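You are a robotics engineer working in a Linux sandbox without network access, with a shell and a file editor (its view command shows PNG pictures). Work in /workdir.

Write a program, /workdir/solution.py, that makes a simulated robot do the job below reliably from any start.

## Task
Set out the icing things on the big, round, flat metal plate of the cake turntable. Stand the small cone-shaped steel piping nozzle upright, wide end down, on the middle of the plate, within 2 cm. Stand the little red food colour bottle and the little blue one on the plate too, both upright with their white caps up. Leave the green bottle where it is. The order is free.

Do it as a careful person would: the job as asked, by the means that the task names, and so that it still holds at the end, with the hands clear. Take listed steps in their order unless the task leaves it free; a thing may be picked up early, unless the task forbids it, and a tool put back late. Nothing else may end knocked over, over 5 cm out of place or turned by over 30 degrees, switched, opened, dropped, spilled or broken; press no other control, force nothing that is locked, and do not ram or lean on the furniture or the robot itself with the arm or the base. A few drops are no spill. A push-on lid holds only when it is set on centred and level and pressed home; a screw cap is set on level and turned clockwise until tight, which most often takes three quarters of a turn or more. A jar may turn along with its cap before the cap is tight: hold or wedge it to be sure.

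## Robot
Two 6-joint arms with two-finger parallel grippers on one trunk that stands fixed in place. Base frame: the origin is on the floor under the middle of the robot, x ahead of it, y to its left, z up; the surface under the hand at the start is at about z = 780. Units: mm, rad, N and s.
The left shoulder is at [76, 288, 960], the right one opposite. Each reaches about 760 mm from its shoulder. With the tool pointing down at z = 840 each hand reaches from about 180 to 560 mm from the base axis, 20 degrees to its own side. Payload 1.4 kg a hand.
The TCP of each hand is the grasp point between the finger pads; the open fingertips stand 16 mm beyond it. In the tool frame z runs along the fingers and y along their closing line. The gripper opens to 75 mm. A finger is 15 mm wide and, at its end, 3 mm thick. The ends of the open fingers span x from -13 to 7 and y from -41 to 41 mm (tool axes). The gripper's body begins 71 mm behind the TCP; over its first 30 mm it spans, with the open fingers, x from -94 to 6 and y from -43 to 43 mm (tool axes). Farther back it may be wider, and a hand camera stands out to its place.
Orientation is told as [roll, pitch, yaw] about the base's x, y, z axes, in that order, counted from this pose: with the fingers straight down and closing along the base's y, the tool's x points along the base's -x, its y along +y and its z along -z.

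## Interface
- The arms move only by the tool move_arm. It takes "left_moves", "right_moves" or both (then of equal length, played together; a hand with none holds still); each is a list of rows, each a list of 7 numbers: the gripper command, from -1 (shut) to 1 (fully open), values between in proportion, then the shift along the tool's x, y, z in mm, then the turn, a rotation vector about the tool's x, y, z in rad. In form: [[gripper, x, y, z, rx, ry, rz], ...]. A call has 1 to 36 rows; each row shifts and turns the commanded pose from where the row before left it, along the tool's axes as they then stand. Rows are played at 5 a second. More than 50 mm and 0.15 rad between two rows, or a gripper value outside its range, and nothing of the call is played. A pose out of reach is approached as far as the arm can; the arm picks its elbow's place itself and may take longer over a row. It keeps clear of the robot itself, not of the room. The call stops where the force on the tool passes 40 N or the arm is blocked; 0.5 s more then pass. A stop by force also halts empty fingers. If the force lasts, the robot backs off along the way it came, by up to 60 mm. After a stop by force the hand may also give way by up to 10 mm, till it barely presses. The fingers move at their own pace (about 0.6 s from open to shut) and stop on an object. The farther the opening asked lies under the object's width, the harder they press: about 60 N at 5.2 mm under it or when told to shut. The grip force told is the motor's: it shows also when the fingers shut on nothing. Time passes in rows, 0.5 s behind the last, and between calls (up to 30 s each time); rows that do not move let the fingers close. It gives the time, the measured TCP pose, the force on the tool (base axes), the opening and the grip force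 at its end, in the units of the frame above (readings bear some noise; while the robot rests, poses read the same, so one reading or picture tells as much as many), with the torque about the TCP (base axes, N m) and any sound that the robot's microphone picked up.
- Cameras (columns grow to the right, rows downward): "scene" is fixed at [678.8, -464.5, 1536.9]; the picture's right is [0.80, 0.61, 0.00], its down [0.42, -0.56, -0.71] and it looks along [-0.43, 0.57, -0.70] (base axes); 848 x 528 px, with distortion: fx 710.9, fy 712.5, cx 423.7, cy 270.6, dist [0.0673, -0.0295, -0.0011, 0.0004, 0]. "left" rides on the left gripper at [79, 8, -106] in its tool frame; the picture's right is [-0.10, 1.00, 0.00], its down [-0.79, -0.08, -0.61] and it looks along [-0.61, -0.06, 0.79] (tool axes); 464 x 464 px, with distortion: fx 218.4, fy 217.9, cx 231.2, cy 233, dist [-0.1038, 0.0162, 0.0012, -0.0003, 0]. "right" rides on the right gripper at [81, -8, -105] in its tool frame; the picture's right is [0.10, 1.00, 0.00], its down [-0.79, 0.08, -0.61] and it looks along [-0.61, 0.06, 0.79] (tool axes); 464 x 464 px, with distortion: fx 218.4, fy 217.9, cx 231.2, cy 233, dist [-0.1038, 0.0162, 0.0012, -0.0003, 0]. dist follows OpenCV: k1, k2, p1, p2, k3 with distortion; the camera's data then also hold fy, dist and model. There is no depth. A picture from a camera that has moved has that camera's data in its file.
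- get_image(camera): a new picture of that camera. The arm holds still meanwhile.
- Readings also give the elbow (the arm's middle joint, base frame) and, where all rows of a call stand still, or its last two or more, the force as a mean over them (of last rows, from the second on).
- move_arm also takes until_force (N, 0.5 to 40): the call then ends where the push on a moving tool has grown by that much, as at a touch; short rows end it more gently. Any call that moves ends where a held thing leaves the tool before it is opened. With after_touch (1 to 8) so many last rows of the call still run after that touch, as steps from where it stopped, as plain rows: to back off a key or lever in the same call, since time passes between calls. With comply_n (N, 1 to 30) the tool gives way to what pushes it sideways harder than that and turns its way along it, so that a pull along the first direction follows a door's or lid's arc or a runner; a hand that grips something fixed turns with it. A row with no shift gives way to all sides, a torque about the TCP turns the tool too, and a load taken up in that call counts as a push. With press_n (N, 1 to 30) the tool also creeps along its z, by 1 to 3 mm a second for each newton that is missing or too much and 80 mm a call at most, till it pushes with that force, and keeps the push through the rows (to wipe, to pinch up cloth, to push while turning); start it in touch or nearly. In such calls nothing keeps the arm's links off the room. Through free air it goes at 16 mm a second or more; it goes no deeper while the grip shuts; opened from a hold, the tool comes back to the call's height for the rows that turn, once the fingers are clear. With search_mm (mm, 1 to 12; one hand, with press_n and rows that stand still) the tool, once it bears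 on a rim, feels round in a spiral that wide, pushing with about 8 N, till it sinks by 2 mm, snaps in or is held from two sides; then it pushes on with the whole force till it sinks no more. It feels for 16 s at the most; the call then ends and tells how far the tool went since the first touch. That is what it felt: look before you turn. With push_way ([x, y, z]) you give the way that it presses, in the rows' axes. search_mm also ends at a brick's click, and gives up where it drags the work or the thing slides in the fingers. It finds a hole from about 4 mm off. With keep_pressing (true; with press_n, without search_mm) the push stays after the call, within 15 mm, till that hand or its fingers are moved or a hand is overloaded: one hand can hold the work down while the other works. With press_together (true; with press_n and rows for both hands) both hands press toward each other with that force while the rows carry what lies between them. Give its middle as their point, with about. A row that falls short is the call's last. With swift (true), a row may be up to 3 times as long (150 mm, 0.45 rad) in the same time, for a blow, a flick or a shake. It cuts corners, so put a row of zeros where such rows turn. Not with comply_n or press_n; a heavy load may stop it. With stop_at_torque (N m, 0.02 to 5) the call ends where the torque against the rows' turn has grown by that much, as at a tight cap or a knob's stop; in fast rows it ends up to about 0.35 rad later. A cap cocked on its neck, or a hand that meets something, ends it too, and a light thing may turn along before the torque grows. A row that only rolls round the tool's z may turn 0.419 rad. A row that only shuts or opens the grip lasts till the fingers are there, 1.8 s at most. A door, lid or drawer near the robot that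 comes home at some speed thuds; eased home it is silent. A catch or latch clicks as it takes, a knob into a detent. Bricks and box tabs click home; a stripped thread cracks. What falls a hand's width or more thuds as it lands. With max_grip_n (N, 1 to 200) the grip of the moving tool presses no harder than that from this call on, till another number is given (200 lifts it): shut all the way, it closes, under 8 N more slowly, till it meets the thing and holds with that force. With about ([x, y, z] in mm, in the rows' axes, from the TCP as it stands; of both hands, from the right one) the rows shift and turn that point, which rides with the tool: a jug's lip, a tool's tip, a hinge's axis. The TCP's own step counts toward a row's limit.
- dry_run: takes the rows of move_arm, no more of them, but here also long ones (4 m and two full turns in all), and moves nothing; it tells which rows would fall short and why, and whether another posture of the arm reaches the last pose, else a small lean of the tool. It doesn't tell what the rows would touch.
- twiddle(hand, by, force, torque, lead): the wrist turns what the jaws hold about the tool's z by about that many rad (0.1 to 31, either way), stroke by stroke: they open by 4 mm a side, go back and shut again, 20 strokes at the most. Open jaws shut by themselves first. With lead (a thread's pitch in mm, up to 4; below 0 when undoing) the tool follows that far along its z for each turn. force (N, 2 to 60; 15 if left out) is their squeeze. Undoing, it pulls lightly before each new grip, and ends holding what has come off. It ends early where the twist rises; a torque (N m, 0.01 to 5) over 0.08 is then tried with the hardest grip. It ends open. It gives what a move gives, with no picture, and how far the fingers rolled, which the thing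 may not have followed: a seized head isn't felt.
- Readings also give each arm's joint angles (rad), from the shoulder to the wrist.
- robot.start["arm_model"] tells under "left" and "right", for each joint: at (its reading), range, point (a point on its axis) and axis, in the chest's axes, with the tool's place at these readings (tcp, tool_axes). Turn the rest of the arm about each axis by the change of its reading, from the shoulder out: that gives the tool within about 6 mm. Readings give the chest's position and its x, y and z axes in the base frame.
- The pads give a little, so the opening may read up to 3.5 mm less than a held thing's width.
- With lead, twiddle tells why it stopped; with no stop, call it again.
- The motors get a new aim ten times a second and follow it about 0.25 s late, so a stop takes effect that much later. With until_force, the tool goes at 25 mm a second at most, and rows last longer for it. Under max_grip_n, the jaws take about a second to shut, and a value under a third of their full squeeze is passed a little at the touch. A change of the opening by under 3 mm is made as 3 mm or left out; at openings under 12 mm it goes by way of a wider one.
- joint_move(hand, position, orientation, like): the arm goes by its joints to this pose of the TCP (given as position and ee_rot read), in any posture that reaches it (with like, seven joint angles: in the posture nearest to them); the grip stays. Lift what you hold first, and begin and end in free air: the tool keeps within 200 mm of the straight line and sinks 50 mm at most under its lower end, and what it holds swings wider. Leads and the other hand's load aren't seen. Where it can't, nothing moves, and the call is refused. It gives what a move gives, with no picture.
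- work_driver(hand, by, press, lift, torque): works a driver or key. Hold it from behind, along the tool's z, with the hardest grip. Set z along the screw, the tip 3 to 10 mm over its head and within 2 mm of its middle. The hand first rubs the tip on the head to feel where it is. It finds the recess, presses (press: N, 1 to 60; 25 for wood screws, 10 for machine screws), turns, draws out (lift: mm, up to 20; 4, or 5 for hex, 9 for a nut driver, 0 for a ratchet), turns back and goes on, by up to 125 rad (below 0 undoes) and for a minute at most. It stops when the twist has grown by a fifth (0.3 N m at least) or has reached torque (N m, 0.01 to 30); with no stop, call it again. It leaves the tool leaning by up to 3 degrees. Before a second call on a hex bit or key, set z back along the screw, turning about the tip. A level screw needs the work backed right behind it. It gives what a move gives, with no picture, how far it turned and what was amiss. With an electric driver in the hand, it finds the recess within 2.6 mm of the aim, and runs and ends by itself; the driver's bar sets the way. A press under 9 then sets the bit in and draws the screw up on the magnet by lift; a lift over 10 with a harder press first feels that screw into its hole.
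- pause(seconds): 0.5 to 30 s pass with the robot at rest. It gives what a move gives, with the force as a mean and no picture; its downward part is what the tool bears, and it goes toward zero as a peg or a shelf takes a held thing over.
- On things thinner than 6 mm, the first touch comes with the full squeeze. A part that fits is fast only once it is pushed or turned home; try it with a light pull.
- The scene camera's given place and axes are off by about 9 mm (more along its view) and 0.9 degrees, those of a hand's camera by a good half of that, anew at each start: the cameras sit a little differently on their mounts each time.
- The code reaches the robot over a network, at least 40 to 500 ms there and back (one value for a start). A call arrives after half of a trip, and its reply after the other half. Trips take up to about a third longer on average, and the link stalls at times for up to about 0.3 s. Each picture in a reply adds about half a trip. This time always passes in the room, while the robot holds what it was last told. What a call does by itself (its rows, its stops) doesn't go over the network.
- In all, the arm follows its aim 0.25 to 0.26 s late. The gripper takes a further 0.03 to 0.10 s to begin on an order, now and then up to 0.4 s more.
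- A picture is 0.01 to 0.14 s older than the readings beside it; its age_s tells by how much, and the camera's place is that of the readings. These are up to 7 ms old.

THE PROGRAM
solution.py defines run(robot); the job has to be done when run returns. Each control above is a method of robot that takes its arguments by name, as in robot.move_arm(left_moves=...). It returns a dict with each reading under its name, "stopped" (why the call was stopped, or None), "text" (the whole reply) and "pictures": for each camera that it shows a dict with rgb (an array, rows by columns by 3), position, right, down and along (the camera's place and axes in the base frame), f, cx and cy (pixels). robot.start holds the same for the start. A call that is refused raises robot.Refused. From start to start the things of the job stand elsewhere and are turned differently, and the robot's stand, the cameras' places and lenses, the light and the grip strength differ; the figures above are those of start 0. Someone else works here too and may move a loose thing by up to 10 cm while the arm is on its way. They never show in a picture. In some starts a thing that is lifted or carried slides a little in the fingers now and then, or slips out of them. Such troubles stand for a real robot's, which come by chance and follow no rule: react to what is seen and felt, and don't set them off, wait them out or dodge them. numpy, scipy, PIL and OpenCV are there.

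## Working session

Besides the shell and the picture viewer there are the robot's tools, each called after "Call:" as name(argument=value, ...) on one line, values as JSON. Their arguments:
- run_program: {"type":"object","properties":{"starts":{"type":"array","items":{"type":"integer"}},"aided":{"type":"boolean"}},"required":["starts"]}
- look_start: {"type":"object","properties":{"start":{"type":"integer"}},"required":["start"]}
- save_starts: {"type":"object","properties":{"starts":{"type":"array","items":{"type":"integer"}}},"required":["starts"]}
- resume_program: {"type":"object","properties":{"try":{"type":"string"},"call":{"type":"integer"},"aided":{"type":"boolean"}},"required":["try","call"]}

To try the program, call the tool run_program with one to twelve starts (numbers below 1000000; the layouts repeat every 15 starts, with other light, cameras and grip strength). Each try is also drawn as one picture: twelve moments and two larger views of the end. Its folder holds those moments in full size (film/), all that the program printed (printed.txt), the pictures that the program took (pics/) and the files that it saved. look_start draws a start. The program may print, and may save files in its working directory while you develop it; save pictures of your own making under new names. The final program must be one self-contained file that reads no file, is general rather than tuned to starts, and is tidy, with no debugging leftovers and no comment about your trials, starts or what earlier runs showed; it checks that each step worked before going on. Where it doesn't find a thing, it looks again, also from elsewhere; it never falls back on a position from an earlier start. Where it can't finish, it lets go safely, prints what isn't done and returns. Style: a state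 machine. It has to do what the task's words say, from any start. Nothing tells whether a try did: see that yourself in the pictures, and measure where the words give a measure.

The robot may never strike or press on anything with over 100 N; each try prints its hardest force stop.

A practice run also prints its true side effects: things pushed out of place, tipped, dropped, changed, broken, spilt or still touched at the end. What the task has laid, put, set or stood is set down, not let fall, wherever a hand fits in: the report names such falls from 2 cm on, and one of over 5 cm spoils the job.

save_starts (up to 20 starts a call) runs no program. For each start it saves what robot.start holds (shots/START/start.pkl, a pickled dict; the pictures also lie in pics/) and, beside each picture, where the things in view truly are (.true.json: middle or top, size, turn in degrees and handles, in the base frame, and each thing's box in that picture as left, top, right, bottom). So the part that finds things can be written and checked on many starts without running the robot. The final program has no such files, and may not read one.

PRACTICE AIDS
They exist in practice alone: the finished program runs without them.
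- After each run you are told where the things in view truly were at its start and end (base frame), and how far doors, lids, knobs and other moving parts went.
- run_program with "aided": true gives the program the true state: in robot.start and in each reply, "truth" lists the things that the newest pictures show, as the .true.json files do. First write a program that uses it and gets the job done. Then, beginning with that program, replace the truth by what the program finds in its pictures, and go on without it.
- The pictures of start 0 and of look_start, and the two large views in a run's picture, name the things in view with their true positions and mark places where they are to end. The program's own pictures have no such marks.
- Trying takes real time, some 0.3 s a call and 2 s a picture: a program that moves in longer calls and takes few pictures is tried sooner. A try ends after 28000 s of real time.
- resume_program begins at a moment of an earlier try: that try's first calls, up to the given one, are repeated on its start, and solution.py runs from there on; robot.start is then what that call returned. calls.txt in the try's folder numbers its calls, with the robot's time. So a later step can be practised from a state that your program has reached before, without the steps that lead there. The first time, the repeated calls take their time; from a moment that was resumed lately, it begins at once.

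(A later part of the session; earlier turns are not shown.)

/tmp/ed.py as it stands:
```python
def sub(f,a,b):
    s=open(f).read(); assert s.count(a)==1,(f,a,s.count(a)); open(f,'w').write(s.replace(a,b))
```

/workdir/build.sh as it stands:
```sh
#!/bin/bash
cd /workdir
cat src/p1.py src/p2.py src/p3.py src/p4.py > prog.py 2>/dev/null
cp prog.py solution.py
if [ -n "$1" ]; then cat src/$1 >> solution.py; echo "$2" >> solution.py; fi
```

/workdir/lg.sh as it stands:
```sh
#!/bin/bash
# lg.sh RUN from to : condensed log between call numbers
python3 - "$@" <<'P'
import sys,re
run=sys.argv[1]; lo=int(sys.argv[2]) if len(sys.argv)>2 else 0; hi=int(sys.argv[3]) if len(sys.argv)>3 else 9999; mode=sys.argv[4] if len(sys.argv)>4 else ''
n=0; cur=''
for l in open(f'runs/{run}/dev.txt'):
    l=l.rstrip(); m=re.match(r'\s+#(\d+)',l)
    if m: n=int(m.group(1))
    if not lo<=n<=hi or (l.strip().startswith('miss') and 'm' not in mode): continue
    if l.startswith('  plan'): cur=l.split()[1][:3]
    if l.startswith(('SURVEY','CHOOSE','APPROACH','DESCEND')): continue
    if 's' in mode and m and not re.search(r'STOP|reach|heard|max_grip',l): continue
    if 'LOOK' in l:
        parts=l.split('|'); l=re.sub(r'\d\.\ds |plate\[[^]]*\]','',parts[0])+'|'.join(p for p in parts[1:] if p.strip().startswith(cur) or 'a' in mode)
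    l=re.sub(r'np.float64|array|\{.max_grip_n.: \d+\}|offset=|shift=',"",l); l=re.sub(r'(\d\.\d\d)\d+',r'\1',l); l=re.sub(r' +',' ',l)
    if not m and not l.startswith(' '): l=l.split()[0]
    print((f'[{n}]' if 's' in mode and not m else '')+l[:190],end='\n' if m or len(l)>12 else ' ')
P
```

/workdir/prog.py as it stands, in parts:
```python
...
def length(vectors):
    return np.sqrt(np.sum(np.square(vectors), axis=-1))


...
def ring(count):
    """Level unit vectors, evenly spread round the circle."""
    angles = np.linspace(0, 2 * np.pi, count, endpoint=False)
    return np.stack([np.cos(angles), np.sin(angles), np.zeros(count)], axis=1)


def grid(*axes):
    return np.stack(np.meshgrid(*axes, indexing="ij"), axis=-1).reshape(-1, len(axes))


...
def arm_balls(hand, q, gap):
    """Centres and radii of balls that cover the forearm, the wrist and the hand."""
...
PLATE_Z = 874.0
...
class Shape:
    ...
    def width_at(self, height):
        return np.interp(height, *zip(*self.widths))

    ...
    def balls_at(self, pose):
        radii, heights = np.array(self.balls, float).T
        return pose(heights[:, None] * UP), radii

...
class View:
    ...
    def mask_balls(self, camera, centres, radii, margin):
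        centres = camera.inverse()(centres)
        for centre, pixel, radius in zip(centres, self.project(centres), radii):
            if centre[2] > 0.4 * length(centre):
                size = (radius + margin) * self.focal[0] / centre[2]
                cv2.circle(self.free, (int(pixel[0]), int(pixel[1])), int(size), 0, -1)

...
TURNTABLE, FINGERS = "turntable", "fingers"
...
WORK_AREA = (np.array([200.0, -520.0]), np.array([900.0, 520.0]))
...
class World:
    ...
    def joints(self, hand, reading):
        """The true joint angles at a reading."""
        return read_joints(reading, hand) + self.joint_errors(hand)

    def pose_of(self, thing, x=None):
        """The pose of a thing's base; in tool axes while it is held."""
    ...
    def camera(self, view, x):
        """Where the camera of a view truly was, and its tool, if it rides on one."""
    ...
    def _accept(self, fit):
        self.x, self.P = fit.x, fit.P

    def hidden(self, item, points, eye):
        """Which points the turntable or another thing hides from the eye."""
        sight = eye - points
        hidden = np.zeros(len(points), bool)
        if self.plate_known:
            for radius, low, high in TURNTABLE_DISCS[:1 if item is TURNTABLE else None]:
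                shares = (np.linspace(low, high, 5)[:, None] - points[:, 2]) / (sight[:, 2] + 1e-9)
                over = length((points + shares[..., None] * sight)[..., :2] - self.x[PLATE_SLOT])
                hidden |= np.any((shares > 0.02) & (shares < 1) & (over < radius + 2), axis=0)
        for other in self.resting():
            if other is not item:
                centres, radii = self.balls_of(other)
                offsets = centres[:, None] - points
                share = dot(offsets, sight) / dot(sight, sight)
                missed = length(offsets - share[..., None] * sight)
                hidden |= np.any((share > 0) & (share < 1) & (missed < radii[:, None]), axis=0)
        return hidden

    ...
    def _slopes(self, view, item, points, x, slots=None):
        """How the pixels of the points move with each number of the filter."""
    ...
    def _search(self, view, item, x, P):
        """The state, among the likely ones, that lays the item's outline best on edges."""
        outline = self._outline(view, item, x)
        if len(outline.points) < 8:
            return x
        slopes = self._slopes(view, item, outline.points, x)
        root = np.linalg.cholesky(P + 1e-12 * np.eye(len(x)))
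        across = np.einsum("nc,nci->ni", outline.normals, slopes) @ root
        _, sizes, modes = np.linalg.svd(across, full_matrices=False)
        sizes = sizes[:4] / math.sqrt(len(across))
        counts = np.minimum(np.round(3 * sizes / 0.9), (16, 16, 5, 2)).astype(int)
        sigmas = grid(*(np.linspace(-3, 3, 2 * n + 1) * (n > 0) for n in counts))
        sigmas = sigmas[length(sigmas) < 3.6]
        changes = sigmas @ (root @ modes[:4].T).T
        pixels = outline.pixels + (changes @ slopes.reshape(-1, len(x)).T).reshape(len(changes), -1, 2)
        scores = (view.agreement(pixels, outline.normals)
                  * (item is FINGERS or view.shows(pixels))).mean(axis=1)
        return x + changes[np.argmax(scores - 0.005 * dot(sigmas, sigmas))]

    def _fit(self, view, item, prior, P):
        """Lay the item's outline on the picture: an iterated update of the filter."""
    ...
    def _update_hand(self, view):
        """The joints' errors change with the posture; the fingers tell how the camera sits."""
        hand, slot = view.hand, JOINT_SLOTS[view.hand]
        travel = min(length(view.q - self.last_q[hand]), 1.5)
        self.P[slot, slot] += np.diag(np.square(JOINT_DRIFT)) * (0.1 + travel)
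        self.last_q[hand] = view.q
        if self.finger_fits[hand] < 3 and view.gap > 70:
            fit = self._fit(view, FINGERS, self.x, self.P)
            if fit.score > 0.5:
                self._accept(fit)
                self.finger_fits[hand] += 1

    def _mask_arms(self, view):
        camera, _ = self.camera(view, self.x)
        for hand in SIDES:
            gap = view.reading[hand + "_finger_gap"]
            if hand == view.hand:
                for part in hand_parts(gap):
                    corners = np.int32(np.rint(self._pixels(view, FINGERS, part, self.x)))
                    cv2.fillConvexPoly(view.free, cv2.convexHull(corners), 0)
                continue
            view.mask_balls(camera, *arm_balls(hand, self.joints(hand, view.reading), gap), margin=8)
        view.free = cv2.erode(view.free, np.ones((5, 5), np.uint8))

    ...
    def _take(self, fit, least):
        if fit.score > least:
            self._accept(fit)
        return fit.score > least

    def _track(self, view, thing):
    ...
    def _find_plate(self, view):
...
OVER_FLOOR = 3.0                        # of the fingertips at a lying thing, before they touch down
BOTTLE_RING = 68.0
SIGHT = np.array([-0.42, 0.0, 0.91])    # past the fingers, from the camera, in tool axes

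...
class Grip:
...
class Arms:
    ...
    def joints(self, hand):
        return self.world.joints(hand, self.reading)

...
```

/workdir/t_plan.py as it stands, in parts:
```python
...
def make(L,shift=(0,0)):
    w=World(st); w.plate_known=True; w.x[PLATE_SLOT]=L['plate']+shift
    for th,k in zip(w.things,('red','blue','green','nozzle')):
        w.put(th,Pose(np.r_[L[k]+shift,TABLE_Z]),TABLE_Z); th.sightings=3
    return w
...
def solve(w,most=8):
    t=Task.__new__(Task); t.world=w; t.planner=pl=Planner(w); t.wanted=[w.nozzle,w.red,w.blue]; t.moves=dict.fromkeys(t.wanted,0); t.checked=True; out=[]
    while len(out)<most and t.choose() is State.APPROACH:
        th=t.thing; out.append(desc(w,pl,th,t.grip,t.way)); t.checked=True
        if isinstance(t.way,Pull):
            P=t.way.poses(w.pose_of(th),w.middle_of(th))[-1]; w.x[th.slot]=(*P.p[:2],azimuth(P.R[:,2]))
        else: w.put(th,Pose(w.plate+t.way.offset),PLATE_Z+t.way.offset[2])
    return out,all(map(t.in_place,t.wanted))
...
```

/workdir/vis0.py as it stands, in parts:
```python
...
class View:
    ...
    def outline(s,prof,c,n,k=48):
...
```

```bash
cd /workdir; cat > /tmp/s.py <<'E'
import sys; sys.path.insert(0,'/workdir')
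from t_plan import *
L=dict(plate=np.array([433.7,101.3]),red=np.array([281.8,4.3]),blue=np.array([534.1,-90.8]),green=np.array([616.1,-140.5]),nozzle=np.array([317.4,15.5]))
for dx in (-10,0,5,15): print(solve(make(L,np.array([dx,0]))))
E
export OMP_NUM_THREADS=1 OPENBLAS_NUM_THREADS=1; (python3 /tmp/s.py > /tmp/a.txt; python3 t_plan.py 0 0 1 2 3 4 5 6 >> /tmp/a.txt) &  python3 t_plan.py 0 7 8 9 10 11 12 13 14 > /tmp/b.txt; wait; cat /tmp/a.txt /tmp/b.txt
```

```text
(['red l h38 op56 p0.1 clr16 u0.1 @120', 'pip l h16 op50 p-0.4 clr13 u0.0 @0', 'blu r h28 op56 p0.6 clr15 u0.0 @-90'], True)
(['red l h28 op56 p0.0 clr16 u0.0 @120', 'pip l h16 op50 p-0.4 clr13 u0.0 @0', 'blu r h28 op56 p0.6 clr15 u0.0 @-90'], True)
(['red l h28 op56 p0.0 clr16 u0.0 @120', 'pip l h16 op50 p-0.4 clr13 u0.0 @0', 'blu r h28 op56 p0.6 clr15 u0.0 @-120'], True)
(['red l h28 op56 p0.0 clr16 u0.0 @120', 'pip l h16 op50 p-0.4 clr13 u0.0 @0', 'blu r h28 op56 p0.6 clr15 u0.0 @-120'], True)
0 ok 9s pip l h16 op50 p0.8 clr13 u0.0 @0 | red l h28 op56 p0.3 clr15 u0.0 @180 | blu r h28 op56 p-0.7 clr15 u0.0 @-120
1 ok 8s pip r h16 op50 p-0.6 clr13 u1.0 @0 | red r h28 op56 p0.4 clr15 u0.0 @-150 | blu r h28 op56 p0.8 clr15 u0.0 @-60
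2 ok 11s pip l h16 op50 p0.8 clr13 u0.0 @0 | red r h28 op56 p0.6 clr15 u0.0 @-150 | blu l h28 op56 p0.7 clr15 u0.0 @-30
3 ok 10s pip l h16 op50 p0.7 clr14 u0.0 @0 | red l h28 op56 p0.5 clr15 u0.0 @180 | blu r h28 op56 p0.8 clr15 u0.0 @-90
4 ok 8s pip l h16 op50 p-0.2 clr14 u0.0 @0 | red l h28 op56 p-0.8 clr15 u0.0 @-150 | blu l h28 op56 p0.6 clr15 u0.0 @-30
5 ok 11s pip l h16 op50 p0.2 clr14 u0.0 @0 | red l h28 op56 p0.3 clr15 u0.0 @180 | blu r h28 op56 p0.8 clr15 u0.0 @-90
6 ok 8s pip l h16 op50 p-0.6 clr13 u0.0 @0 | red r h28 op56 p0.8 clr15 u0.0 @-150 | blu r h61 op44 p1.1 clr12 u0.0 @-60
7 ok 7s pip l h16 op50 p0.7 clr14 u0.0 @0 | red r h28 op56 p0.8 clr15 u0.0 @-150 | blu r h28 op56 p0.9 clr15 u0.0 @-90
8 ok 7s pip l h16 op50 p0.8 clr13 u0.0 @0 | red l h28 op56 p0.7 clr15 u0.0 @180 | blu r h28 op56 p0.9 clr15 u0.0 @-120
9 ok 12s pip l h16 op50 p-0.6 clr13 u0.0 @0 | red l h28 op56 p0.4 clr15 u0.0 @180 | blu r h28 op56 p0.8 clr15 u0.0 @-90
10 ok 9s pip r h16 op50 p0.8 clr13 u0.0 @0 | red l h28 op56 p0.6 clr15 u0.0 @180 | blu r h28 op56 p0.7 clr15 u0.0 @-90
11 ok 9s pip l h16 op50 p0.6 clr14 u0.0 @0 | red l h28 op56 p0.6 clr15 u0.0 @180 | blu r h61 op44 p1.1 clr8 u0.0 @-90
12 ok 11s pip l h16 op50 p-0.5 clr13 u0.0 @0 | red l h28 op56 p0.4 clr15 u0.0 @180 | blu r h28 op56 p0.7 clr15 u0.0 @-90
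13 ok 8s pip l h16 op50 p0.8 clr13 u0.0 @0 | red l h28 op56 p0.3 clr15 u0.0 @-150 | blu r h28 op56 p0.9 clr15 u0.0 @-90
14 ok 10s pip l h16 op50 p-0.3 clr7 u1.0 @0 | red l h28 op56 p0.0 clr16 u0.0 @180 | blu r h28 op56 p0.6 clr15 u0.0 @-90
```

```bash
cd /workdir; awk 'length>100 {print FILENAME":"FNR": "$0}' src/p[1-4].py; python3 -m pyflakes prog.py 2>&1 | head
```

```text
src/p2.py:123:     flat = (points - eye) @ across.T / np.maximum((points - eye) @ along / length(along), 1)[:, None]
src/p2.py:424:         pixels = outline.pixels + (changes @ slopes.reshape(-1, len(x)).T).reshape(len(changes), -1, 2)
src/p2.py:438:             H = np.einsum("nc,nci->ni", outline.normals, self._slopes(view, item, outline.points, x))
src/p2.py:544:             view.mask_balls(camera, *arm_balls(hand, self.joints(hand, view.reading), gap), margin=8)
src/p2.py:549:         view.mask_balls(self.camera(view, self.x)[0], *thing.shape.balls_at(tool @ self.pose_of(thing)), margin=4)
src/p2.py:552:         fit = self._fit(view, TURNTABLE, self.x, self.P) if self.plate_known else self._find_plate(view)
src/p2.py:637:         spots = grid(*(np.arange(low + 100, high - 100, 4) for low, high in zip(*WORK_AREA)), (PLATE_Z,))
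src/p3.py:308:             yield 0, Grip(hand, held, shape.width_at(height - 5), openings[0], spin), openings, [spin]
src/p3.py:380:         """Pulls into the open, with how well the thing can be stood up after each, the best first."""
src/p3.py:384:         for shift in np.r_[[(0, 0, 0)], 45 * ring(8), 90 * ring(12), 140 * ring(16), 190 * ring(16)]:
python3.13: No module named pyflakes
```

```bash
cd /workdir; cat > /tmp/e3.py <<'E'
import sys; sys.path.insert(0,'/tmp')
from ed import sub
p1,p2,p3,p4=[f'src/p{i}.py' for i in (1,2,3,4)]
sub(p2,'''    flat = (points - eye) @ across.T / np.maximum((points - eye) @ along / length(along), 1)[:, None]
''','''    depths = np.maximum((points - eye) @ along / length(along), 1)
    flat = (points - eye) @ across.T / depths[:, None]
''')
sub(p2,'''        pixels = outline.pixels + (changes @ slopes.reshape(-1, len(x)).T).reshape(len(changes), -1, 2)
''','''        pixels = outline.pixels + np.tensordot(changes, slopes, axes=(1, 2))
''')
sub(p2,'''            H = np.einsum("nc,nci->ni", outline.normals, self._slopes(view, item, outline.points, x))
''','''            slopes = self._slopes(view, item, outline.points, x)
            H = np.einsum("nc,nci->ni", outline.normals, slopes)
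''')
sub(p2,'''                continue
            view.mask_balls(camera, *arm_balls(hand, self.joints(hand, view.reading), gap), margin=8)
''','''            else:
                balls = arm_balls(hand, self.joints(hand, view.reading), gap)
                view.mask_balls(camera, *balls, margin=8)
''')
sub(p2,'''        view.mask_balls(self.camera(view, self.x)[0], *thing.shape.balls_at(tool @ self.pose_of(thing)), margin=4)
''','''        balls = thing.shape.balls_at(tool @ self.pose_of(thing))
        view.mask_balls(self.camera(view, self.x)[0], *balls, margin=4)
''')
sub(p2,'''        fit = self._fit(view, TURNTABLE, self.x, self.P) if self.plate_known else self._find_plate(view)
        if fit.score > 0.5:
            self._accept(fit)
            self.plate_known = True
''','''        if self.plate_known:
            self._take(self._fit(view, TURNTABLE, self.x, self.P), 0.5)
        else:
            self.plate_known = self._take(self._find_plate(view), 0.5)
''')
sub(p2,'''            fit = self._fit(view, FINGERS, self.x, self.P)
            if fit.score > 0.5:
                self._accept(fit)
                self.finger_fits[hand] += 1
''','''            self.finger_fits[hand] += self._take(self._fit(view, FINGERS, self.x, self.P), 0.5)
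''')
sub(p2,'''        if fit.score > least:
            self._accept(fit)
        return fit.score > least
''','''        """Accept a fit if it scores more than this, and tell whether it did."""
        if fit.score > least:
            self._accept(fit)
        return bool(fit.score > least)
''')
sub(p2,'''        spots = grid(*(np.arange(low + 100, high - 100, 4) for low, high in zip(*WORK_AREA)), (PLATE_Z,))
''','''        xs, ys = (np.arange(low + 100, high - 100, 4) for low, high in zip(*WORK_AREA))
        spots = grid(xs, ys, (PLATE_Z,))
''')
sub(p3,'''            yield 0, Grip(hand, held, shape.width_at(height - 5), openings[0], spin), openings, [spin]
''','''            grip = Grip(hand, held, shape.width_at(height - 5), openings[0], spin)
            yield 0, grip, openings, [spin]
''')
sub(p3,'''"""Pulls into the open, with how well the thing can be stood up after each, the best first."""''','''"""Pulls into the open, with the cost of standing the thing up after each, best first."""''')
sub(p3,'''        for shift in np.r_[[(0, 0, 0)], 45 * ring(8), 90 * ring(12), 140 * ring(16), 190 * ring(16)]:
''','''        for shift in PULL_SHIFTS:
''')
sub(p3,'''BOTTLE_RING = 68.0
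''','''BOTTLE_RING = 68.0                      # from the middle of the plate
PULL_SHIFTS = np.r_[[(0, 0, 0)], 45 * ring(8), 90 * ring(12), 140 * ring(16), 190 * ring(16)]
''')
E
python3 /tmp/e3.py; awk 'length>100 {print FILENAME":"FNR": "$0}' src/p[1-4].py; ./build.sh; python3 - <<'E'
import ast,re
src=open('/workdir/prog.py').read(); t=ast.parse(src)
names=set()
for n in ast.walk(t):
    if isinstance(n,(ast.FunctionDef,ast.ClassDef)): names.add(n.name)
for n in t.body:
    if isinstance(n,ast.Assign):
        for x in ast.walk(n.targets[0]):
            if isinstance(x,ast.Name): names.add(x.id)
    if isinstance(n,(ast.Import,ast.ImportFrom)):
        for a in n.names: names.add(a.asname or a.name)
for n in ast.walk(t):
    if isinstance(n,ast.Attribute) and isinstance(n.ctx,ast.Store): names.add(n.attr)
print([n for n in names if len(re.findall(r'\b'+n+r'\b',src))<2])
E
cat t_init.py | head -30; wc -l prog.py
```

```text
['grasp', 'choose', 'align', '__matmul__', 'finish', 'release', 'recover', 'carry', 'check', 'approach', 'set_down', 'descend', 'survey', 'let_go', '__call__']
import sys,pickle,json,glob
from prog import *
np.set_printoptions(suppress=True,precision=0)
S=[(f's{s}',pickle.load(open(f'shots/{s}/start.pkl','rb')),sum((json.load(open(f)) if isinstance(json.load(open(f)),list) else json.load(open(f))['things'] for f in glob.glob(f'shots/{s}/pics/*.true.json')),[])) for s in range(20)]
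for r in sorted(glob.glob('runs/01[04-9]_*/log.pkl')):
    st=pickle.load(open(r,'rb'))['log'][0][2]
    if st.get('truth') and st['clock']==0: S.append((r.split('/')[1],st,st['truth']))
for n,st,T in S:
    w=World(st)
    for c in ('scene',*SIDES): w.update(View(c,st['pictures'][c],st))
    o=[]
    for th in w.things:
        C=[np.array(x['centre']) for x in T if x['name']==('food colour bottle' if th.colour else 'piping nozzle')]
        e=min([length(c-w.middle_of(th)) for c in C],default=-1) if th.posture else 0
        o.append(f"{th.name[:3]}{th.sightings if th.posture else '-'}"+(f'!{e:.0f}' if e>25 or e<0 else ''))
    print(n,*o,end=' | ')
1915 prog.py
```

```bash
cd /workdir; python3 t_init.py 2>&1 | tail -5; ./build.sh devlog.py "DROPS=1; DROP_SHARE=dict(p=1,r=.3,b=.3)"
```

```text
s0 red2 blu2 gre- pip1 | s1 red2 blu- gre1!91 pip2 | s2 red1 blu2 gre- pip- | s3 red3 blu2 gre- pip2 | s4 red2 blu1!29 gre1 pip1!367 | s5 red1 blu2 gre- pip1 | s6 red1 blu2 gre1 pip2 | s7 red3 blu1 gre1!166 pip3 | s8 red2 blu1 gre1!201 pip2 | s9 red3 blu3 gre1 pip2 | s10 red3 blu2 gre1!142 pip2 | s11 red2 blu- gre1 pip- | s12 red2 blu2 gre1 pip1 | s13 red2 blu- gre1 pip1 | s14 red2 blu2 gre1 pip2 | s15 red2 blu2 gre- pip- | s16 red2 blu2 gre3!88 pip3 | s17 red2 blu2 gre3!234 pip3 | s18 red3 blu2 gre1!234 pip2 | s19 red2 blu2 gre1 pip2 | 010_start0 red2 blu2 gre- pip1 | 010_start1 red2 blu- gre1!91 pip2 | 010_start14 red2 blu2 gre1 pip2 | 010_start4 red2 blu1!29 gre1 pip1!367 | 014_start30 red2 blu2 gre- pip1 | 014_start34 red2 blu2 gre2 pip1 | 014_start42 red2 blu3 gre1 pip2 | 018_start31 red1 blu2 gre2!92 pip2 | 018_start32 red3 blu3 gre1!230 pip3 | 018_start33 red3 blu3 gre1!240 pip3 | 018_start35 red2 blu2 gre1 pip2 | 018_start36 red1 blu2 gre2 pip2 | 018_start37 red3 blu1 gre1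 pip2 | 018_start38 red3 blu2 gre- pip3 | 018_start49 red1 blu2!25 gre1 pip1!28 | 019_start39 red3 blu3 gre1 pip2 | 019_start40 red3 blu2 gre1!172 pip2 | 019_start41 red3 blu1 gre1 pip1 | 019_start43 red1 blu1 gre1 pip2 | 019_start44 red1 blu1 gre1 pip2 | 019_start46 red1 blu1 gre2!96 pip1 | 019_start51 red1 blu2 gre1 pip1 | 019_start59 red2 blu2 gre1 pip2 | 
```

Call:
run_program(starts=[44,34,48,50,52,53,55,58], aided=true)

```text
start 44: the program ran to its end; ended at 369 s after 188 calls; force stops 0; side effects: food colour tipped; food colour was dropped, not set down; food colour bottle was let fall 77 cm into its place; picture: runs/021_start44/film.png
truly, at the start (base frame, mm): piping nozzle middle [303.0, 110.0, 801.0], turned 61.0 degrees; cake turntable plate top top [438.0, 100.0, 874.0], turned 90.0 degrees; food colour bottle middle [287.0, 4.0, 817.0], turned 89.0 degrees; food colour bottle middle [537.0, -91.0, 817.0], turned 146.0 degrees; oil dish middle [370.0, -460.0, 798.0], turned 90.0 degrees; cake turntable plate middle [438.0, 100.0, 868.0], turned to -0.0 degrees (shut 0.0, open 360.0); small baking tin middle [590.0, -460.0, 787.0], turned 90.0 degrees; food colour bottle middle [618.0, -140.0, 817.0], turned 90.0 degrees; cake turntable middle [438.0, 100.0, 820.0], turned -90.0 degrees; pastry brush middle [750.0, -300.0, 785.0], turned 90.0 degrees; chocolate sauce bottle middle [738.0, -50.0, 859.0], turned 90.0 degrees; lid middle [738.0, -50.0, 950.0], turned 90.0 degrees
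truly, at the end (base frame, mm): piping nozzle middle [440.0, 101.0, 895.0], turned -113.0 degrees; cake turntable plate top top [438.0, 100.0, 874.0], turned 91.0 degrees; food colour bottle middle [208.0, 58.0, 59.0], turned -136.0 degrees; food colour bottle middle [409.0, 47.0, 911.0], turned 164.0 degrees; oil dish middle [370.0, -460.0, 798.0], turned 90.0 degrees; dumpling wrapper press middle [495.0, 500.0, 808.0], turned -90.0 degrees; cake turntable plate middle [438.0, 100.0, 868.0], turned to 1.2 degrees (shut 0.0, open 360.0); dumpling wrapper press lever middle [641.0, 500.0, 948.0], turned to 100.0 degrees (shut 0.0, open 100.0); small baking tin middle [590.0, -460.0, 787.0], turned 90.0 degrees; cake turntable middle [438.0, 100.0, 820.0], turned -90.0 degrees
truly, parts that move: cake turntable plate turns from 0 (shut) to 360 (open) degrees: -0 at the start, -0.6 to 1.2 on the way, 1.2 at the end; dumpling wrapper press lever turns from 0 (shut) to 100 (open) degrees: 100 at the start, 100 to 100 on the way, 100 at the end; table drawer eight slides from 0 (shut) to 270 (open) mm: 0 at the start, 0 to 0 on the way, 0 at the end; table drawer nine slides from 0 (shut) to 270 (open) mm: 0 at the start, 0 to 0 on the way, 0 at the end; table drawer seven slides from 0 (shut) to 270 (open) mm: 0 at the start, 0 to 0 on the way, 0 at the end
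the piping nozzle has slipped out of the fingers
the red bottle has slipped out of the fingers
not done: the red bottle hasn't been stood in its place
states 93 pics 79 real 1095 ['pip standing', 'DEVDROP pip', 'pip lying', 'DEVDROP red', 'red pull']

start 34: the program ran to its end; ended at 241 s after 148 calls; force stops 0; side effects: none; picture: runs/021_start34/film.png
truly, at the start (base frame, mm): piping nozzle middle [333.0, 144.0, 801.0], turned -73.0 degrees; cake turntable plate top top [470.0, 232.0, 874.0], turned 90.0 degrees; food colour bottle middle [342.0, 216.0, 817.0], turned 110.0 degrees; food colour bottle middle [554.0, -6.0, 817.0], turned -51.0 degrees; oil dish middle [370.0, -410.0, 798.0], turned 90.0 degrees; small baking tin middle [590.0, -410.0, 787.0], turned 90.0 degrees; cake turntable plate middle [470.0, 232.0, 868.0], turned to -0.0 degrees (shut 0.0, open 360.0); cake turntable middle [470.0, 232.0, 820.0], turned -90.0 degrees; pastry brush middle [750.0, -250.0, 785.0], turned 90.0 degrees; food colour bottle middle [650.0, -8.0, 817.0], turned 90.0 degrees; dumpling wrapper press middle [495.0, 550.0, 808.0], turned -90.0 degrees
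truly, at the end (base frame, mm): piping nozzle middle [467.0, 233.0, 895.0], turned -17.0 degrees; cake turntable plate top top [470.0, 232.0, 874.0], turned 86.0 degrees; food colour bottle middle [411.0, 204.0, 911.0], turned 119.0 degrees; food colour bottle middle [440.0, 290.0, 911.0], turned 44.0 degrees; oil dish middle [370.0, -410.0, 798.0], turned 90.0 degrees; cake turntable plate middle [470.0, 232.0, 868.0], turned to -4.2 degrees (shut 0.0, open 360.0); cake turntable middle [470.0, 232.0, 820.0], turned -90.0 degrees; dumpling wrapper press middle [495.0, 550.0, 808.0], turned -90.0 degrees; small baking tin middle [590.0, -410.0, 787.0], turned 90.0 degrees; dumpling wrapper press lever middle [641.0, 550.0, 948.0], turned to 100.0 degrees (shut 0.0, open 100.0)
truly, parts that move: cake turntable plate turns from 0 (shut) to 360 (open) degrees: -0 at the start, -4.2 to 0.2 on the way, -4.2 at the end; dumpling wrapper press lever turns from 0 (shut) to 100 (open) degrees: 100 at the start, 100 to 100 on the way, 100 at the end
the piping nozzle has slipped out of the fingers
the blue bottle has slipped out of the fingers
states 65 pics 43 real 708 ['DEVDROP pip', 'DEVDROP blu', 'blu pull', 'blu lying', 'blu lying']

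start 48: the program ran to its end; ended at 205 s after 102 calls; force stops 0; side effects: none; picture: runs/021_start48/film.png
truly, at the start (base frame, mm): piping nozzle middle [452.0, -61.0, 801.0], turned -49.0 degrees; cake turntable plate top top [597.0, 100.0, 874.0], turned 90.0 degrees; food colour bottle middle [343.0, -1.0, 817.0], turned 108.0 degrees; food colour bottle middle [546.0, -125.0, 817.0], turned -7.0 degrees; cake turntable plate middle [597.0, 100.0, 868.0], turned to -0.0 degrees (shut 0.0, open 360.0); cake turntable middle [597.0, 100.0, 820.0], turned -90.0 degrees; oil dish middle [420.0, -460.0, 798.0], turned 90.0 degrees
truly, at the end (base frame, mm): piping nozzle middle [602.0, 101.0, 895.0], turned -101.0 degrees; cake turntable plate top top [597.0, 100.0, 874.0], turned 78.0 degrees; food colour bottle middle [535.0, 96.0, 911.0], turned 120.0 degrees; food colour bottle middle [600.0, 34.0, 911.0], turned 11.0 degrees; oil dish middle [420.0, -460.0, 798.0], turned 90.0 degrees; dumpling wrapper press middle [545.0, 500.0, 808.0], turned -90.0 degrees; small baking tin middle [640.0, -460.0, 787.0], turned 90.0 degrees; dumpling wrapper press lever middle [691.0, 500.0, 948.0], turned to 100.0 degrees (shut 0.0, open 100.0)
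truly, parts that move: cake turntable plate turns from 0 (shut) to 360 (open) degrees: -0 at the start, -14.8 to 0.2 on the way, -11.8 at the end; dumpling wrapper press lever turns from 0 (shut) to 100 (open) degrees: 100 at the start, 100 to 100 on the way, 100 at the end
the piping nozzle has slipped out of the fingers
the red bottle has slipped out of the fingers
states 50 pics 30 real 515 ['DEVDROP pip', 'DEVDROP red']

start 50: the program ran to its end; ended at 225 s after 127 calls; force stops 0; side effects: none; picture: runs/021_start50/film.png
truly, at the start (base frame, mm): piping nozzle middle [367.0, -29.0, 801.0], turned 81.0 degrees; cake turntable plate top top [520.0, 154.0, 874.0], turned 90.0 degrees; food colour bottle middle [317.0, -34.0, 817.0], turned -138.0 degrees; food colour bottle middle [516.0, -110.0, 817.0], turned -92.0 degrees; cake turntable plate middle [520.0, 154.0, 868.0], turned to -0.0 degrees (shut 0.0, open 360.0); cake turntable middle [520.0, 154.0, 820.0], turned -90.0 degrees
truly, at the end (base frame, mm): piping nozzle middle [519.0, 160.0, 895.0], turned -147.0 degrees; cake turntable plate top top [520.0, 154.0, 874.0], turned 96.0 degrees; food colour bottle middle [454.0, 148.0, 911.0], turned -92.0 degrees; food colour bottle middle [525.0, 91.0, 911.0], turned -68.0 degrees; oil dish middle [420.0, -460.0, 798.0], turned 90.0 degrees; dumpling wrapper press middle [545.0, 500.0, 808.0], turned -90.0 degrees; cake turntable plate middle [520.0, 154.0, 868.0], turned to 5.6 degrees (shut 0.0, open 360.0); cake turntable middle [520.0, 154.0, 820.0], turned -90.0 degrees; small baking tin middle [640.0, -460.0, 787.0], turned 90.0 degrees; dumpling wrapper press lever middle [691.0, 500.0, 948.0], turned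 to 100.0 degrees (shut 0.0, open 100.0)
truly, parts that move: cake turntable plate turns from 0 (shut) to 360 (open) degrees: -0 at the start, -0 to 5.6 on the way, 5.6 at the end; table drawer eight slides from 0 (shut) to 270 (open) mm: 0 at the start, 0 to 0 on the way, 0 at the end; table drawer seven slides from 0 (shut) to 270 (open) mm: 0 at the start, 0 to 0 on the way, 0 at the end; dumpling wrapper press lever turns from 0 (shut) to 100 (open) degrees: 100 at the start, 100 to 100 on the way, 100 at the end
the piping nozzle has slipped out of the fingers
states 48 pics 30 real 679 ['DEVDROP pip', 'pip pull', 'pip lying']

start 52: the program ran to its end; ended at 201 s after 124 calls; force stops 0; side effects: none; picture: runs/021_start52/film.png
truly, at the start (base frame, mm): piping nozzle middle [375.0, 120.0, 801.0], turned 51.0 degrees; cake turntable plate top top [623.0, 100.0, 874.0], turned 90.0 degrees; food colour bottle middle [553.0, -43.0, 817.0], turned -110.0 degrees; food colour bottle middle [666.0, -76.0, 817.0], turned 76.0 degrees; dumpling wrapper press middle [595.0, 500.0, 808.0], turned -90.0 degrees
truly, at the end (base frame, mm): piping nozzle middle [627.0, 99.0, 895.0], turned 156.0 degrees; cake turntable plate top top [623.0, 100.0, 874.0], turned 93.0 degrees; food colour bottle middle [571.0, 72.0, 911.0], turned -133.0 degrees; food colour bottle middle [626.0, 36.0, 911.0], turned 75.0 degrees; oil dish middle [470.0, -460.0, 798.0], turned 90.0 degrees; dumpling wrapper press middle [595.0, 500.0, 808.0], turned -90.0 degrees; table drawer seven middle [553.0, -367.0, 671.0], slid to 0.0 (shut 0.0, open 270.0)
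truly, parts that move: table drawer seven slides from 0 (shut) to 270 (open) mm: 0 at the start, 0 to 0 on the way, 0 at the end; cake turntable plate turns from 0 (shut) to 360 (open) degrees: -0 at the start, -0 to 2.8 on the way, 2.8 at the end; table drawer eight slides from 0 (shut) to 270 (open) mm: 0 at the start, 0 to 0 on the way, 0 at the end; table drawer nine slides from 0 (shut) to 270 (open) mm: 0 at the start, 0 to 0 on the way, 0 at the end; dumpling wrapper press lever turns from 0 (shut) to 100 (open) degrees: 100 at the start, 100 to 100 on the way, 100 at the end
the piping nozzle has slipped out of the fingers
states 53 pics 33 real 636 ['DEVDROP pip', 'pip lying']

start 53: the program ran to its end; ended at 164 s after 100 calls; force stops 0; side effects: none; picture: runs/021_start53/film.png
truly, at the start (base frame, mm): piping nozzle middle [499.0, -31.0, 801.0], turned 7.0 degrees; cake turntable plate top top [643.0, 100.0, 874.0], turned 90.0 degrees; food colour bottle middle [439.0, -146.0, 817.0], turned 174.0 degrees; food colour bottle middle [632.0, -161.0, 817.0], turned -107.0 degrees; table drawer nine middle [553.0, 447.0, 671.0], slid to 0.0 (shut 0.0, open 270.0); dumpling wrapper press middle [595.0, 500.0, 808.0], turned -90.0 degrees; cake turntable plate middle [643.0, 100.0, 868.0], turned to -0.0 degrees (shut 0.0, open 360.0); cake turntable middle [643.0, 100.0, 820.0], turned -90.0 degrees; table drawer eight middle [553.0, 40.0, 671.0], slid to 0.0 (shut 0.0, open 270.0); dumpling wrapper press lever middle [741.0, 500.0, 948.0], turned to 100.0 degrees (shut 0.0, open 100.0)
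truly, at the end (base frame, mm): piping nozzle middle [647.0, 100.0, 895.0], turned -16.0 degrees; cake turntable plate top top [643.0, 100.0, 874.0], turned 92.0 degrees; food colour bottle middle [579.0, 97.0, 911.0], turned -159.0 degrees; food colour bottle middle [613.0, 44.0, 911.0], turned -83.0 degrees; oil dish middle [470.0, -460.0, 798.0], turned 90.0 degrees; dumpling wrapper press middle [595.0, 500.0, 808.0], turned -90.0 degrees; table drawer seven middle [553.0, -367.0, 671.0], slid to 0.0 (shut 0.0, open 270.0)
truly, parts that move: table drawer nine slides from 0 (shut) to 270 (open) mm: 0 at the start, 0 to 0 on the way, 0 at the end; cake turntable plate turns from 0 (shut) to 360 (open) degrees: -0 at the start, -1.1 to 1.7 on the way, 1.7 at the end; table drawer eight slides from 0 (shut) to 270 (open) mm: 0 at the start, 0 to 0 on the way, 0 at the end; dumpling wrapper press lever turns from 0 (shut) to 100 (open) degrees: 100 at the start, 100 to 100 on the way, 100 at the end; table drawer seven slides from 0 (shut) to 270 (open) mm: 0 at the start, 0 to 0 on the way, 0 at the end
the piping nozzle has slipped out of the fingers
states 41 pics 25 real 445 ['DEVDROP pip']

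start 55: the program ran to its end; ended at 222 s after 115 calls; force stops 0; side effects: none; picture: runs/021_start55/film.png
truly, at the start (base frame, mm): piping nozzle middle [423.0, 9.0, 801.0], turned -144.0 degrees; cake turntable plate top top [570.0, 25.0, 874.0], turned 90.0 degrees; food colour bottle middle [376.0, -97.0, 817.0], turned -160.0 degrees; food colour bottle middle [594.0, -257.0, 817.0], turned -37.0 degrees; cake turntable plate middle [570.0, 25.0, 868.0], turned to -0.0 degrees (shut 0.0, open 360.0); dumpling wrapper press middle [595.0, 500.0, 808.0], turned -90.0 degrees; cake turntable middle [570.0, 25.0, 820.0], turned -90.0 degrees
truly, at the end (base frame, mm): piping nozzle middle [573.0, 26.0, 895.0], turned -133.0 degrees; cake turntable plate top top [570.0, 25.0, 874.0], turned 98.0 degrees; food colour bottle middle [507.0, 17.0, 911.0], turned -124.0 degrees; food colour bottle middle [573.0, -43.0, 911.0], turned 115.0 degrees; oil dish middle [470.0, -460.0, 798.0], turned 90.0 degrees; dumpling wrapper press middle [595.0, 500.0, 808.0], turned -90.0 degrees; table drawer seven middle [553.0, -367.0, 671.0], slid to 0.0 (shut 0.0, open 270.0)
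truly, parts that move: cake turntable plate turns from 0 (shut) to 360 (open) degrees: -0 at the start, -0.1 to 7.5 on the way, 7.5 at the end; table drawer seven slides from 0 (shut) to 270 (open) mm: 0 at the start, 0 to 0 on the way, 0 at the end; table drawer eight slides from 0 (shut) to 270 (open) mm: 0 at the start, 0 to 0 on the way, 0 at the end; table drawer nine slides from 0 (shut) to 270 (open) mm: 0 at the start, 0 to 0 on the way, 0 at the end
the piping nozzle has slid in the fingers
the piping nozzle has slipped out of the fingers
the blue bottle has slipped out of the fingers
states 51 pics 31 real 554 ['DEVDROP pip', 'DEVDROP blu', 'blu lying']

start 58: the program ran to its end; ended at 258 s after 152 calls; force stops 0; side effects: none; picture: runs/021_start58/film.png
truly, at the start (base frame, mm): piping nozzle middle [343.0, 215.0, 801.0], turned 75.0 degrees; cake turntable plate top top [520.0, 189.0, 874.0], turned 90.0 degrees; food colour bottle middle [373.0, 7.0, 817.0], turned -151.0 degrees; food colour bottle middle [676.0, -103.0, 817.0], turned -59.0 degrees; oil dish middle [420.0, -410.0, 798.0], turned 90.0 degrees; small baking tin middle [640.0, -410.0, 787.0], turned 90.0 degrees; cake turntable plate middle [520.0, 189.0, 868.0], turned to -0.0 degrees (shut 0.0, open 360.0); cake turntable middle [520.0, 189.0, 820.0], turned -90.0 degrees; food colour bottle middle [700.0, -51.0, 817.0], turned 90.0 degrees; pastry brush middle [800.0, -250.0, 785.0], turned 90.0 degrees
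truly, at the end (base frame, mm): piping nozzle middle [525.0, 187.0, 895.0], turned 84.0 degrees; cake turntable plate top top [520.0, 189.0, 874.0], turned 92.0 degrees; food colour bottle middle [464.0, 155.0, 911.0], turned -107.0 degrees; food colour bottle middle [522.0, 123.0, 911.0], turned 7.0 degrees; oil dish middle [420.0, -410.0, 798.0], turned 90.0 degrees; cake turntable plate middle [520.0, 189.0, 868.0], turned to 2.5 degrees (shut 0.0, open 360.0); dumpling wrapper press middle [545.0, 550.0, 808.0], turned -90.0 degrees; cake turntable middle [520.0, 189.0, 820.0], turned -90.0 degrees; small baking tin middle [640.0, -410.0, 787.0], turned 90.0 degrees; dumpling wrapper press lever middle [691.0, 550.0, 948.0], turned to 100.0 degrees (shut 0.0, open 100.0)
truly, parts that move: cake turntable plate turns from 0 (shut) to 360 (open) degrees: -0 at the start, -0 to 2.5 on the way, 2.5 at the end; table drawer eight slides from 0 (shut) to 270 (open) mm: 0 at the start, 0 to 0 on the way, 0 at the end; table drawer seven slides from 0 (shut) to 270 (open) mm: 0 at the start, 0 to 0 on the way, 0 at the end; table drawer nine slides from 0 (shut) to 270 (open) mm: 0 at the start, 0 to 0 on the way, 0 at the end; dumpling wrapper press lever turns from 0 (shut) to 100 (open) degrees: 100 at the start, 100 to 100 on the way, 100 at the end; butane stove cartridge lever slides from 0 (shut) to 52 (open) mm: 0 at the start, 0 to 0 on the way, 0 at the end
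the piping nozzle has slipped out of the fingers
states 86 pics 62 real 633 ['DEVDROP pip']
```

```bash
cd /workdir; grep -n "DEV DROP" runs/021_start44/dev.txt; ./lg.sh 021_start44 88 128 | cut -c1-175
```

```text
57:  DEV DROP
156:  DEV DROP
 #88 LOOK right [0.89] err[-2.7 0.9] red-0 ly [ 214.2 -179. 104.7]
 #89 LOOK right [0.88, 0.96] err[-2.6 1.3] red-0 None | blu+12 st [536.3 -91. 0. ] err[-0.7 -0. 0. ] tilt0
 #90 t192 r rows16 g0.33 pos[ 230.5 -195.5 941.9] F[-0.9 0.3 -2.1] gap49.6 gf0.1
 #91 LOOK right [0.92, 0.76] err[-2.6 1.2] red-0 None | pip+6 st [438.7 102.1 0. ] err[-1.3 1.1 0.2] tilt0
 #92 t195 r rows6 g0.33 pos[ 300.9 -231.5 944.4] F[-3.2 -0.1 -1.1] gap49.6 gf0.2
 #93 LOOK right [0.81, 0.86] err[-2.7 0.9] red-0 None | blu+13 st [535.9 -91.4 0. ] err[-1.1 -0.4 0. ] tilt0
 #94 t200 r rows20 g0.33 pos[258.6 -14.7 924.3] F[ 0.4 -1. 2.2] gap49.6 gf0.0
 #95 LOOK right [0.81, 0.88] err[-2.7 0.8] red-0 None | pip+7 st [438.4 101.8 0. ] err[-1.6 0.8 0.2] tilt0
 #96 t204 r rows12 g0.33 pos[ 441.7 -203.3 925.6] F[-7.4 -0.9 -1.5] gap49.6 gf0.1
 #97 LOOK right [0.81, 0.91, 0.88, 0.87] err[-3. 0.3] red-0 None | blu+14 st [535. -92.2 0. ] err[-2. -1.2 0. ] tilt0 | gre+9 st [ 616.7 -141.7 0. ] err[-1.3 -1.7 0. ] tilt0 |
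 #98 t207 r rows12 g0.33 pos[339.9 35.7 975.3] F[-1. -3.1 -2. ] gap49.6 gf0.2
 #99 LOOK right [0.85, 0.84, 0.91] err[-3.2 -0. ] red-0 None | blu+15 st [534.7 -92.5 0. ] err[-2.3 -1.5 0. ] tilt0 | pip+9 st [437.9 101.1 0. ] err[-2.1 0.1 0.2] tilt0
 #100 t210 r rows8 g0.33 pos[ 393. -106.8 926.2] F[3.2 2.9 1.6] gap49.6 gf0.0
 #101 LOOK right [0.8, 0.91, 0.92] err[-3.2 -0. ] red-0 None | blu+16 st [534.6 -92.5 0. ] err[-2.4 -1.5 0. ] tilt0 | gre+10 st [ 616.1 -142.1 0. ] err[-1.9 -2.1 0. ] tilt0
 #102 t214 r rows12 g0.33 pos[276.6 125. 923. ] F[-3.5 -7.5 -2. ] gap49.6 gf0.0
 #103 LOOK right [0.92, 0.85] err[-3.1 0.2] red-0 None | pip+10 st [438. 101.4 0. ] err[-2. 0.4 0.2] tilt0
 #104 t217 r rows13 g0.33 pos[ 445.3 -109.6 978.9] F[4.5 2.9 2.3] gap49.6 gf0.1
 #105 LOOK right [0.85, 0.85, 0.86, 0.88] err[-3.1 0.1] red-0 None | blu+17 st [534.5 -92.3 0. ] err[-2.5 -1.3 0. ] tilt0 | gre+11 st [ 616.1 -142. 0. ] err[-1.9 -2. 0. ] tilt
 #106 t221 r rows12 g0.33 pos[467.1 -90.2 923.1] F[2.6 0. 2. ] gap49.6 gf0.1
 #107 LOOK right [0.84, 0.91, 0.9] err[-3.2 0.1] red-0 None | blu+18 st [534.3 -92.3 0. ] err[-2.7 -1.3 0. ] tilt0 | gre+12 st [ 615.7 -142. 0. ] err[-2.3 -2. 0. ] tilt0
 #108 t225 r rows16 g0.33 pos[212.9 113.7 922.9] F[ 0.1 -1.5 2.6] gap49.6 gf0.0
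 #109 LOOK right [0.85, 0.78, 0.8, 0.81] err[-3.3 -0. ] red-0 None | blu+19 st [533.9 -92.6 0. ] err[-3.1 -1.6 0. ] tilt0 | gre+13 st [ 615.3 -142.3 0. ] err? | pip+12 st [437
 #110 t229 r rows15 g0.33 pos[ 463.3 -134.1 980.3] F[-6.3 -2.1 -2.6] gap49.6 gf0.1
 #111 LOOK right [0.79, 0.86, 0.85] err[-3.4 -0.1] red-0 None | blu+20 st [533.8 -92.7 0. ] err[-3.2 -1.7 0. ] tilt0 | gre+14 st [ 615.1 -142.4 0. ] err[-2.9 -2.4 0. ] tilt0
 #112 t234 r rows16 g0.33 pos[ 361.7 -263.1 945.1] F[5.6 1.2 2.1] gap49.6 gf0.1
 #113 LOOK right [] err[-3.4 -0.1] red-0 None
 #114 t240 r rows23 g0.33 pos[ 288.7 -402.8 1010.2] F[3.5 0.7 0.6] gap49.6 gf0.1
 #115 t242 l rows10 g0.49 pos[414.1 259.4 929.6] F[-0.8 1.6 2.9] gap56.0 gf0.0
 #116 LOOK left [0.83] err[-3. -0.4] red-0 None
 #117 LOOK scene [0.64, 0.7, 0.78] err[-3. -0.4] red-0 None | blu+21 st [534. -93.1 0. ] err[-3. -2.1 0. ] tilt0 | gre+15 st [ 615.3 -142.8 0. ] err?
 plan blue bottle standing right h28 op56 pitch 0.60 spin 30 -> Place(([-34. , -58.9, 0. ]), yaw=(0.83))
 #118 t248 l rows10 g0.49 pos[ 291.7 401.3 1011.9] F[ 0.4 -2.5 -4. ] gap56.0 gf0.0
 #119 t253 r rows20 g0.33 pos[ 513. -101.7 899.2] F[-1.1 -0.6 0.3] gap49.6 gf0.0
 #120 LOOK right [0.79, 0.92, 0.89, 0.67] err[-3. -0.5] blu+22 st [534. -93. 0.] err[-3. -2. 0.] tilt0 
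 #121 t255 r rows6 g0.49 pos[512.9 -99.9 856.2] F[ 1.8 -0.2 2.4] gap55.7 gf0.0
 #122 LOOK right [0.86, 0.92, 0.94, 0.72] err[-3. -0.5] blu+23 st [533.9 -93.1 0. ] err[-3.1 -2.1 0. ] tilt0 
ALIGN  #123 t257 r rows4 g0.49 pos[524.7 -92.7 834.8] F[-4.5 -3.5 0.7] gap55.7 gf0.2
 #124 t258 r rows3 g0.49 pos[534.8 -85.7 819.7] F[-2.2 -1.9 2.2] gap55.7 gf0.1
 #125 t259 r rows1 g0.49 pos[535.3 -86.8 819.5] F[ 0.6 -0.1 1.2] gap55.7 gf0.1
 #126 t260 r rows1 g0.49 pos[531.8 -88.4 816.4] F[0.1 1.3 0.9] gap55.7 gf0.0
 #127 t260 r rows1 g0.49 pos[532.1 -87.1 817.4] F[ 0.6 0.3 -0.3] gap55.7 gf0.0
 #128 t261 r rows1 g0.49 pos[532.1 -87.1 816.9] F[-1.2 0. -0.1] gap55.7 gf0.0
```

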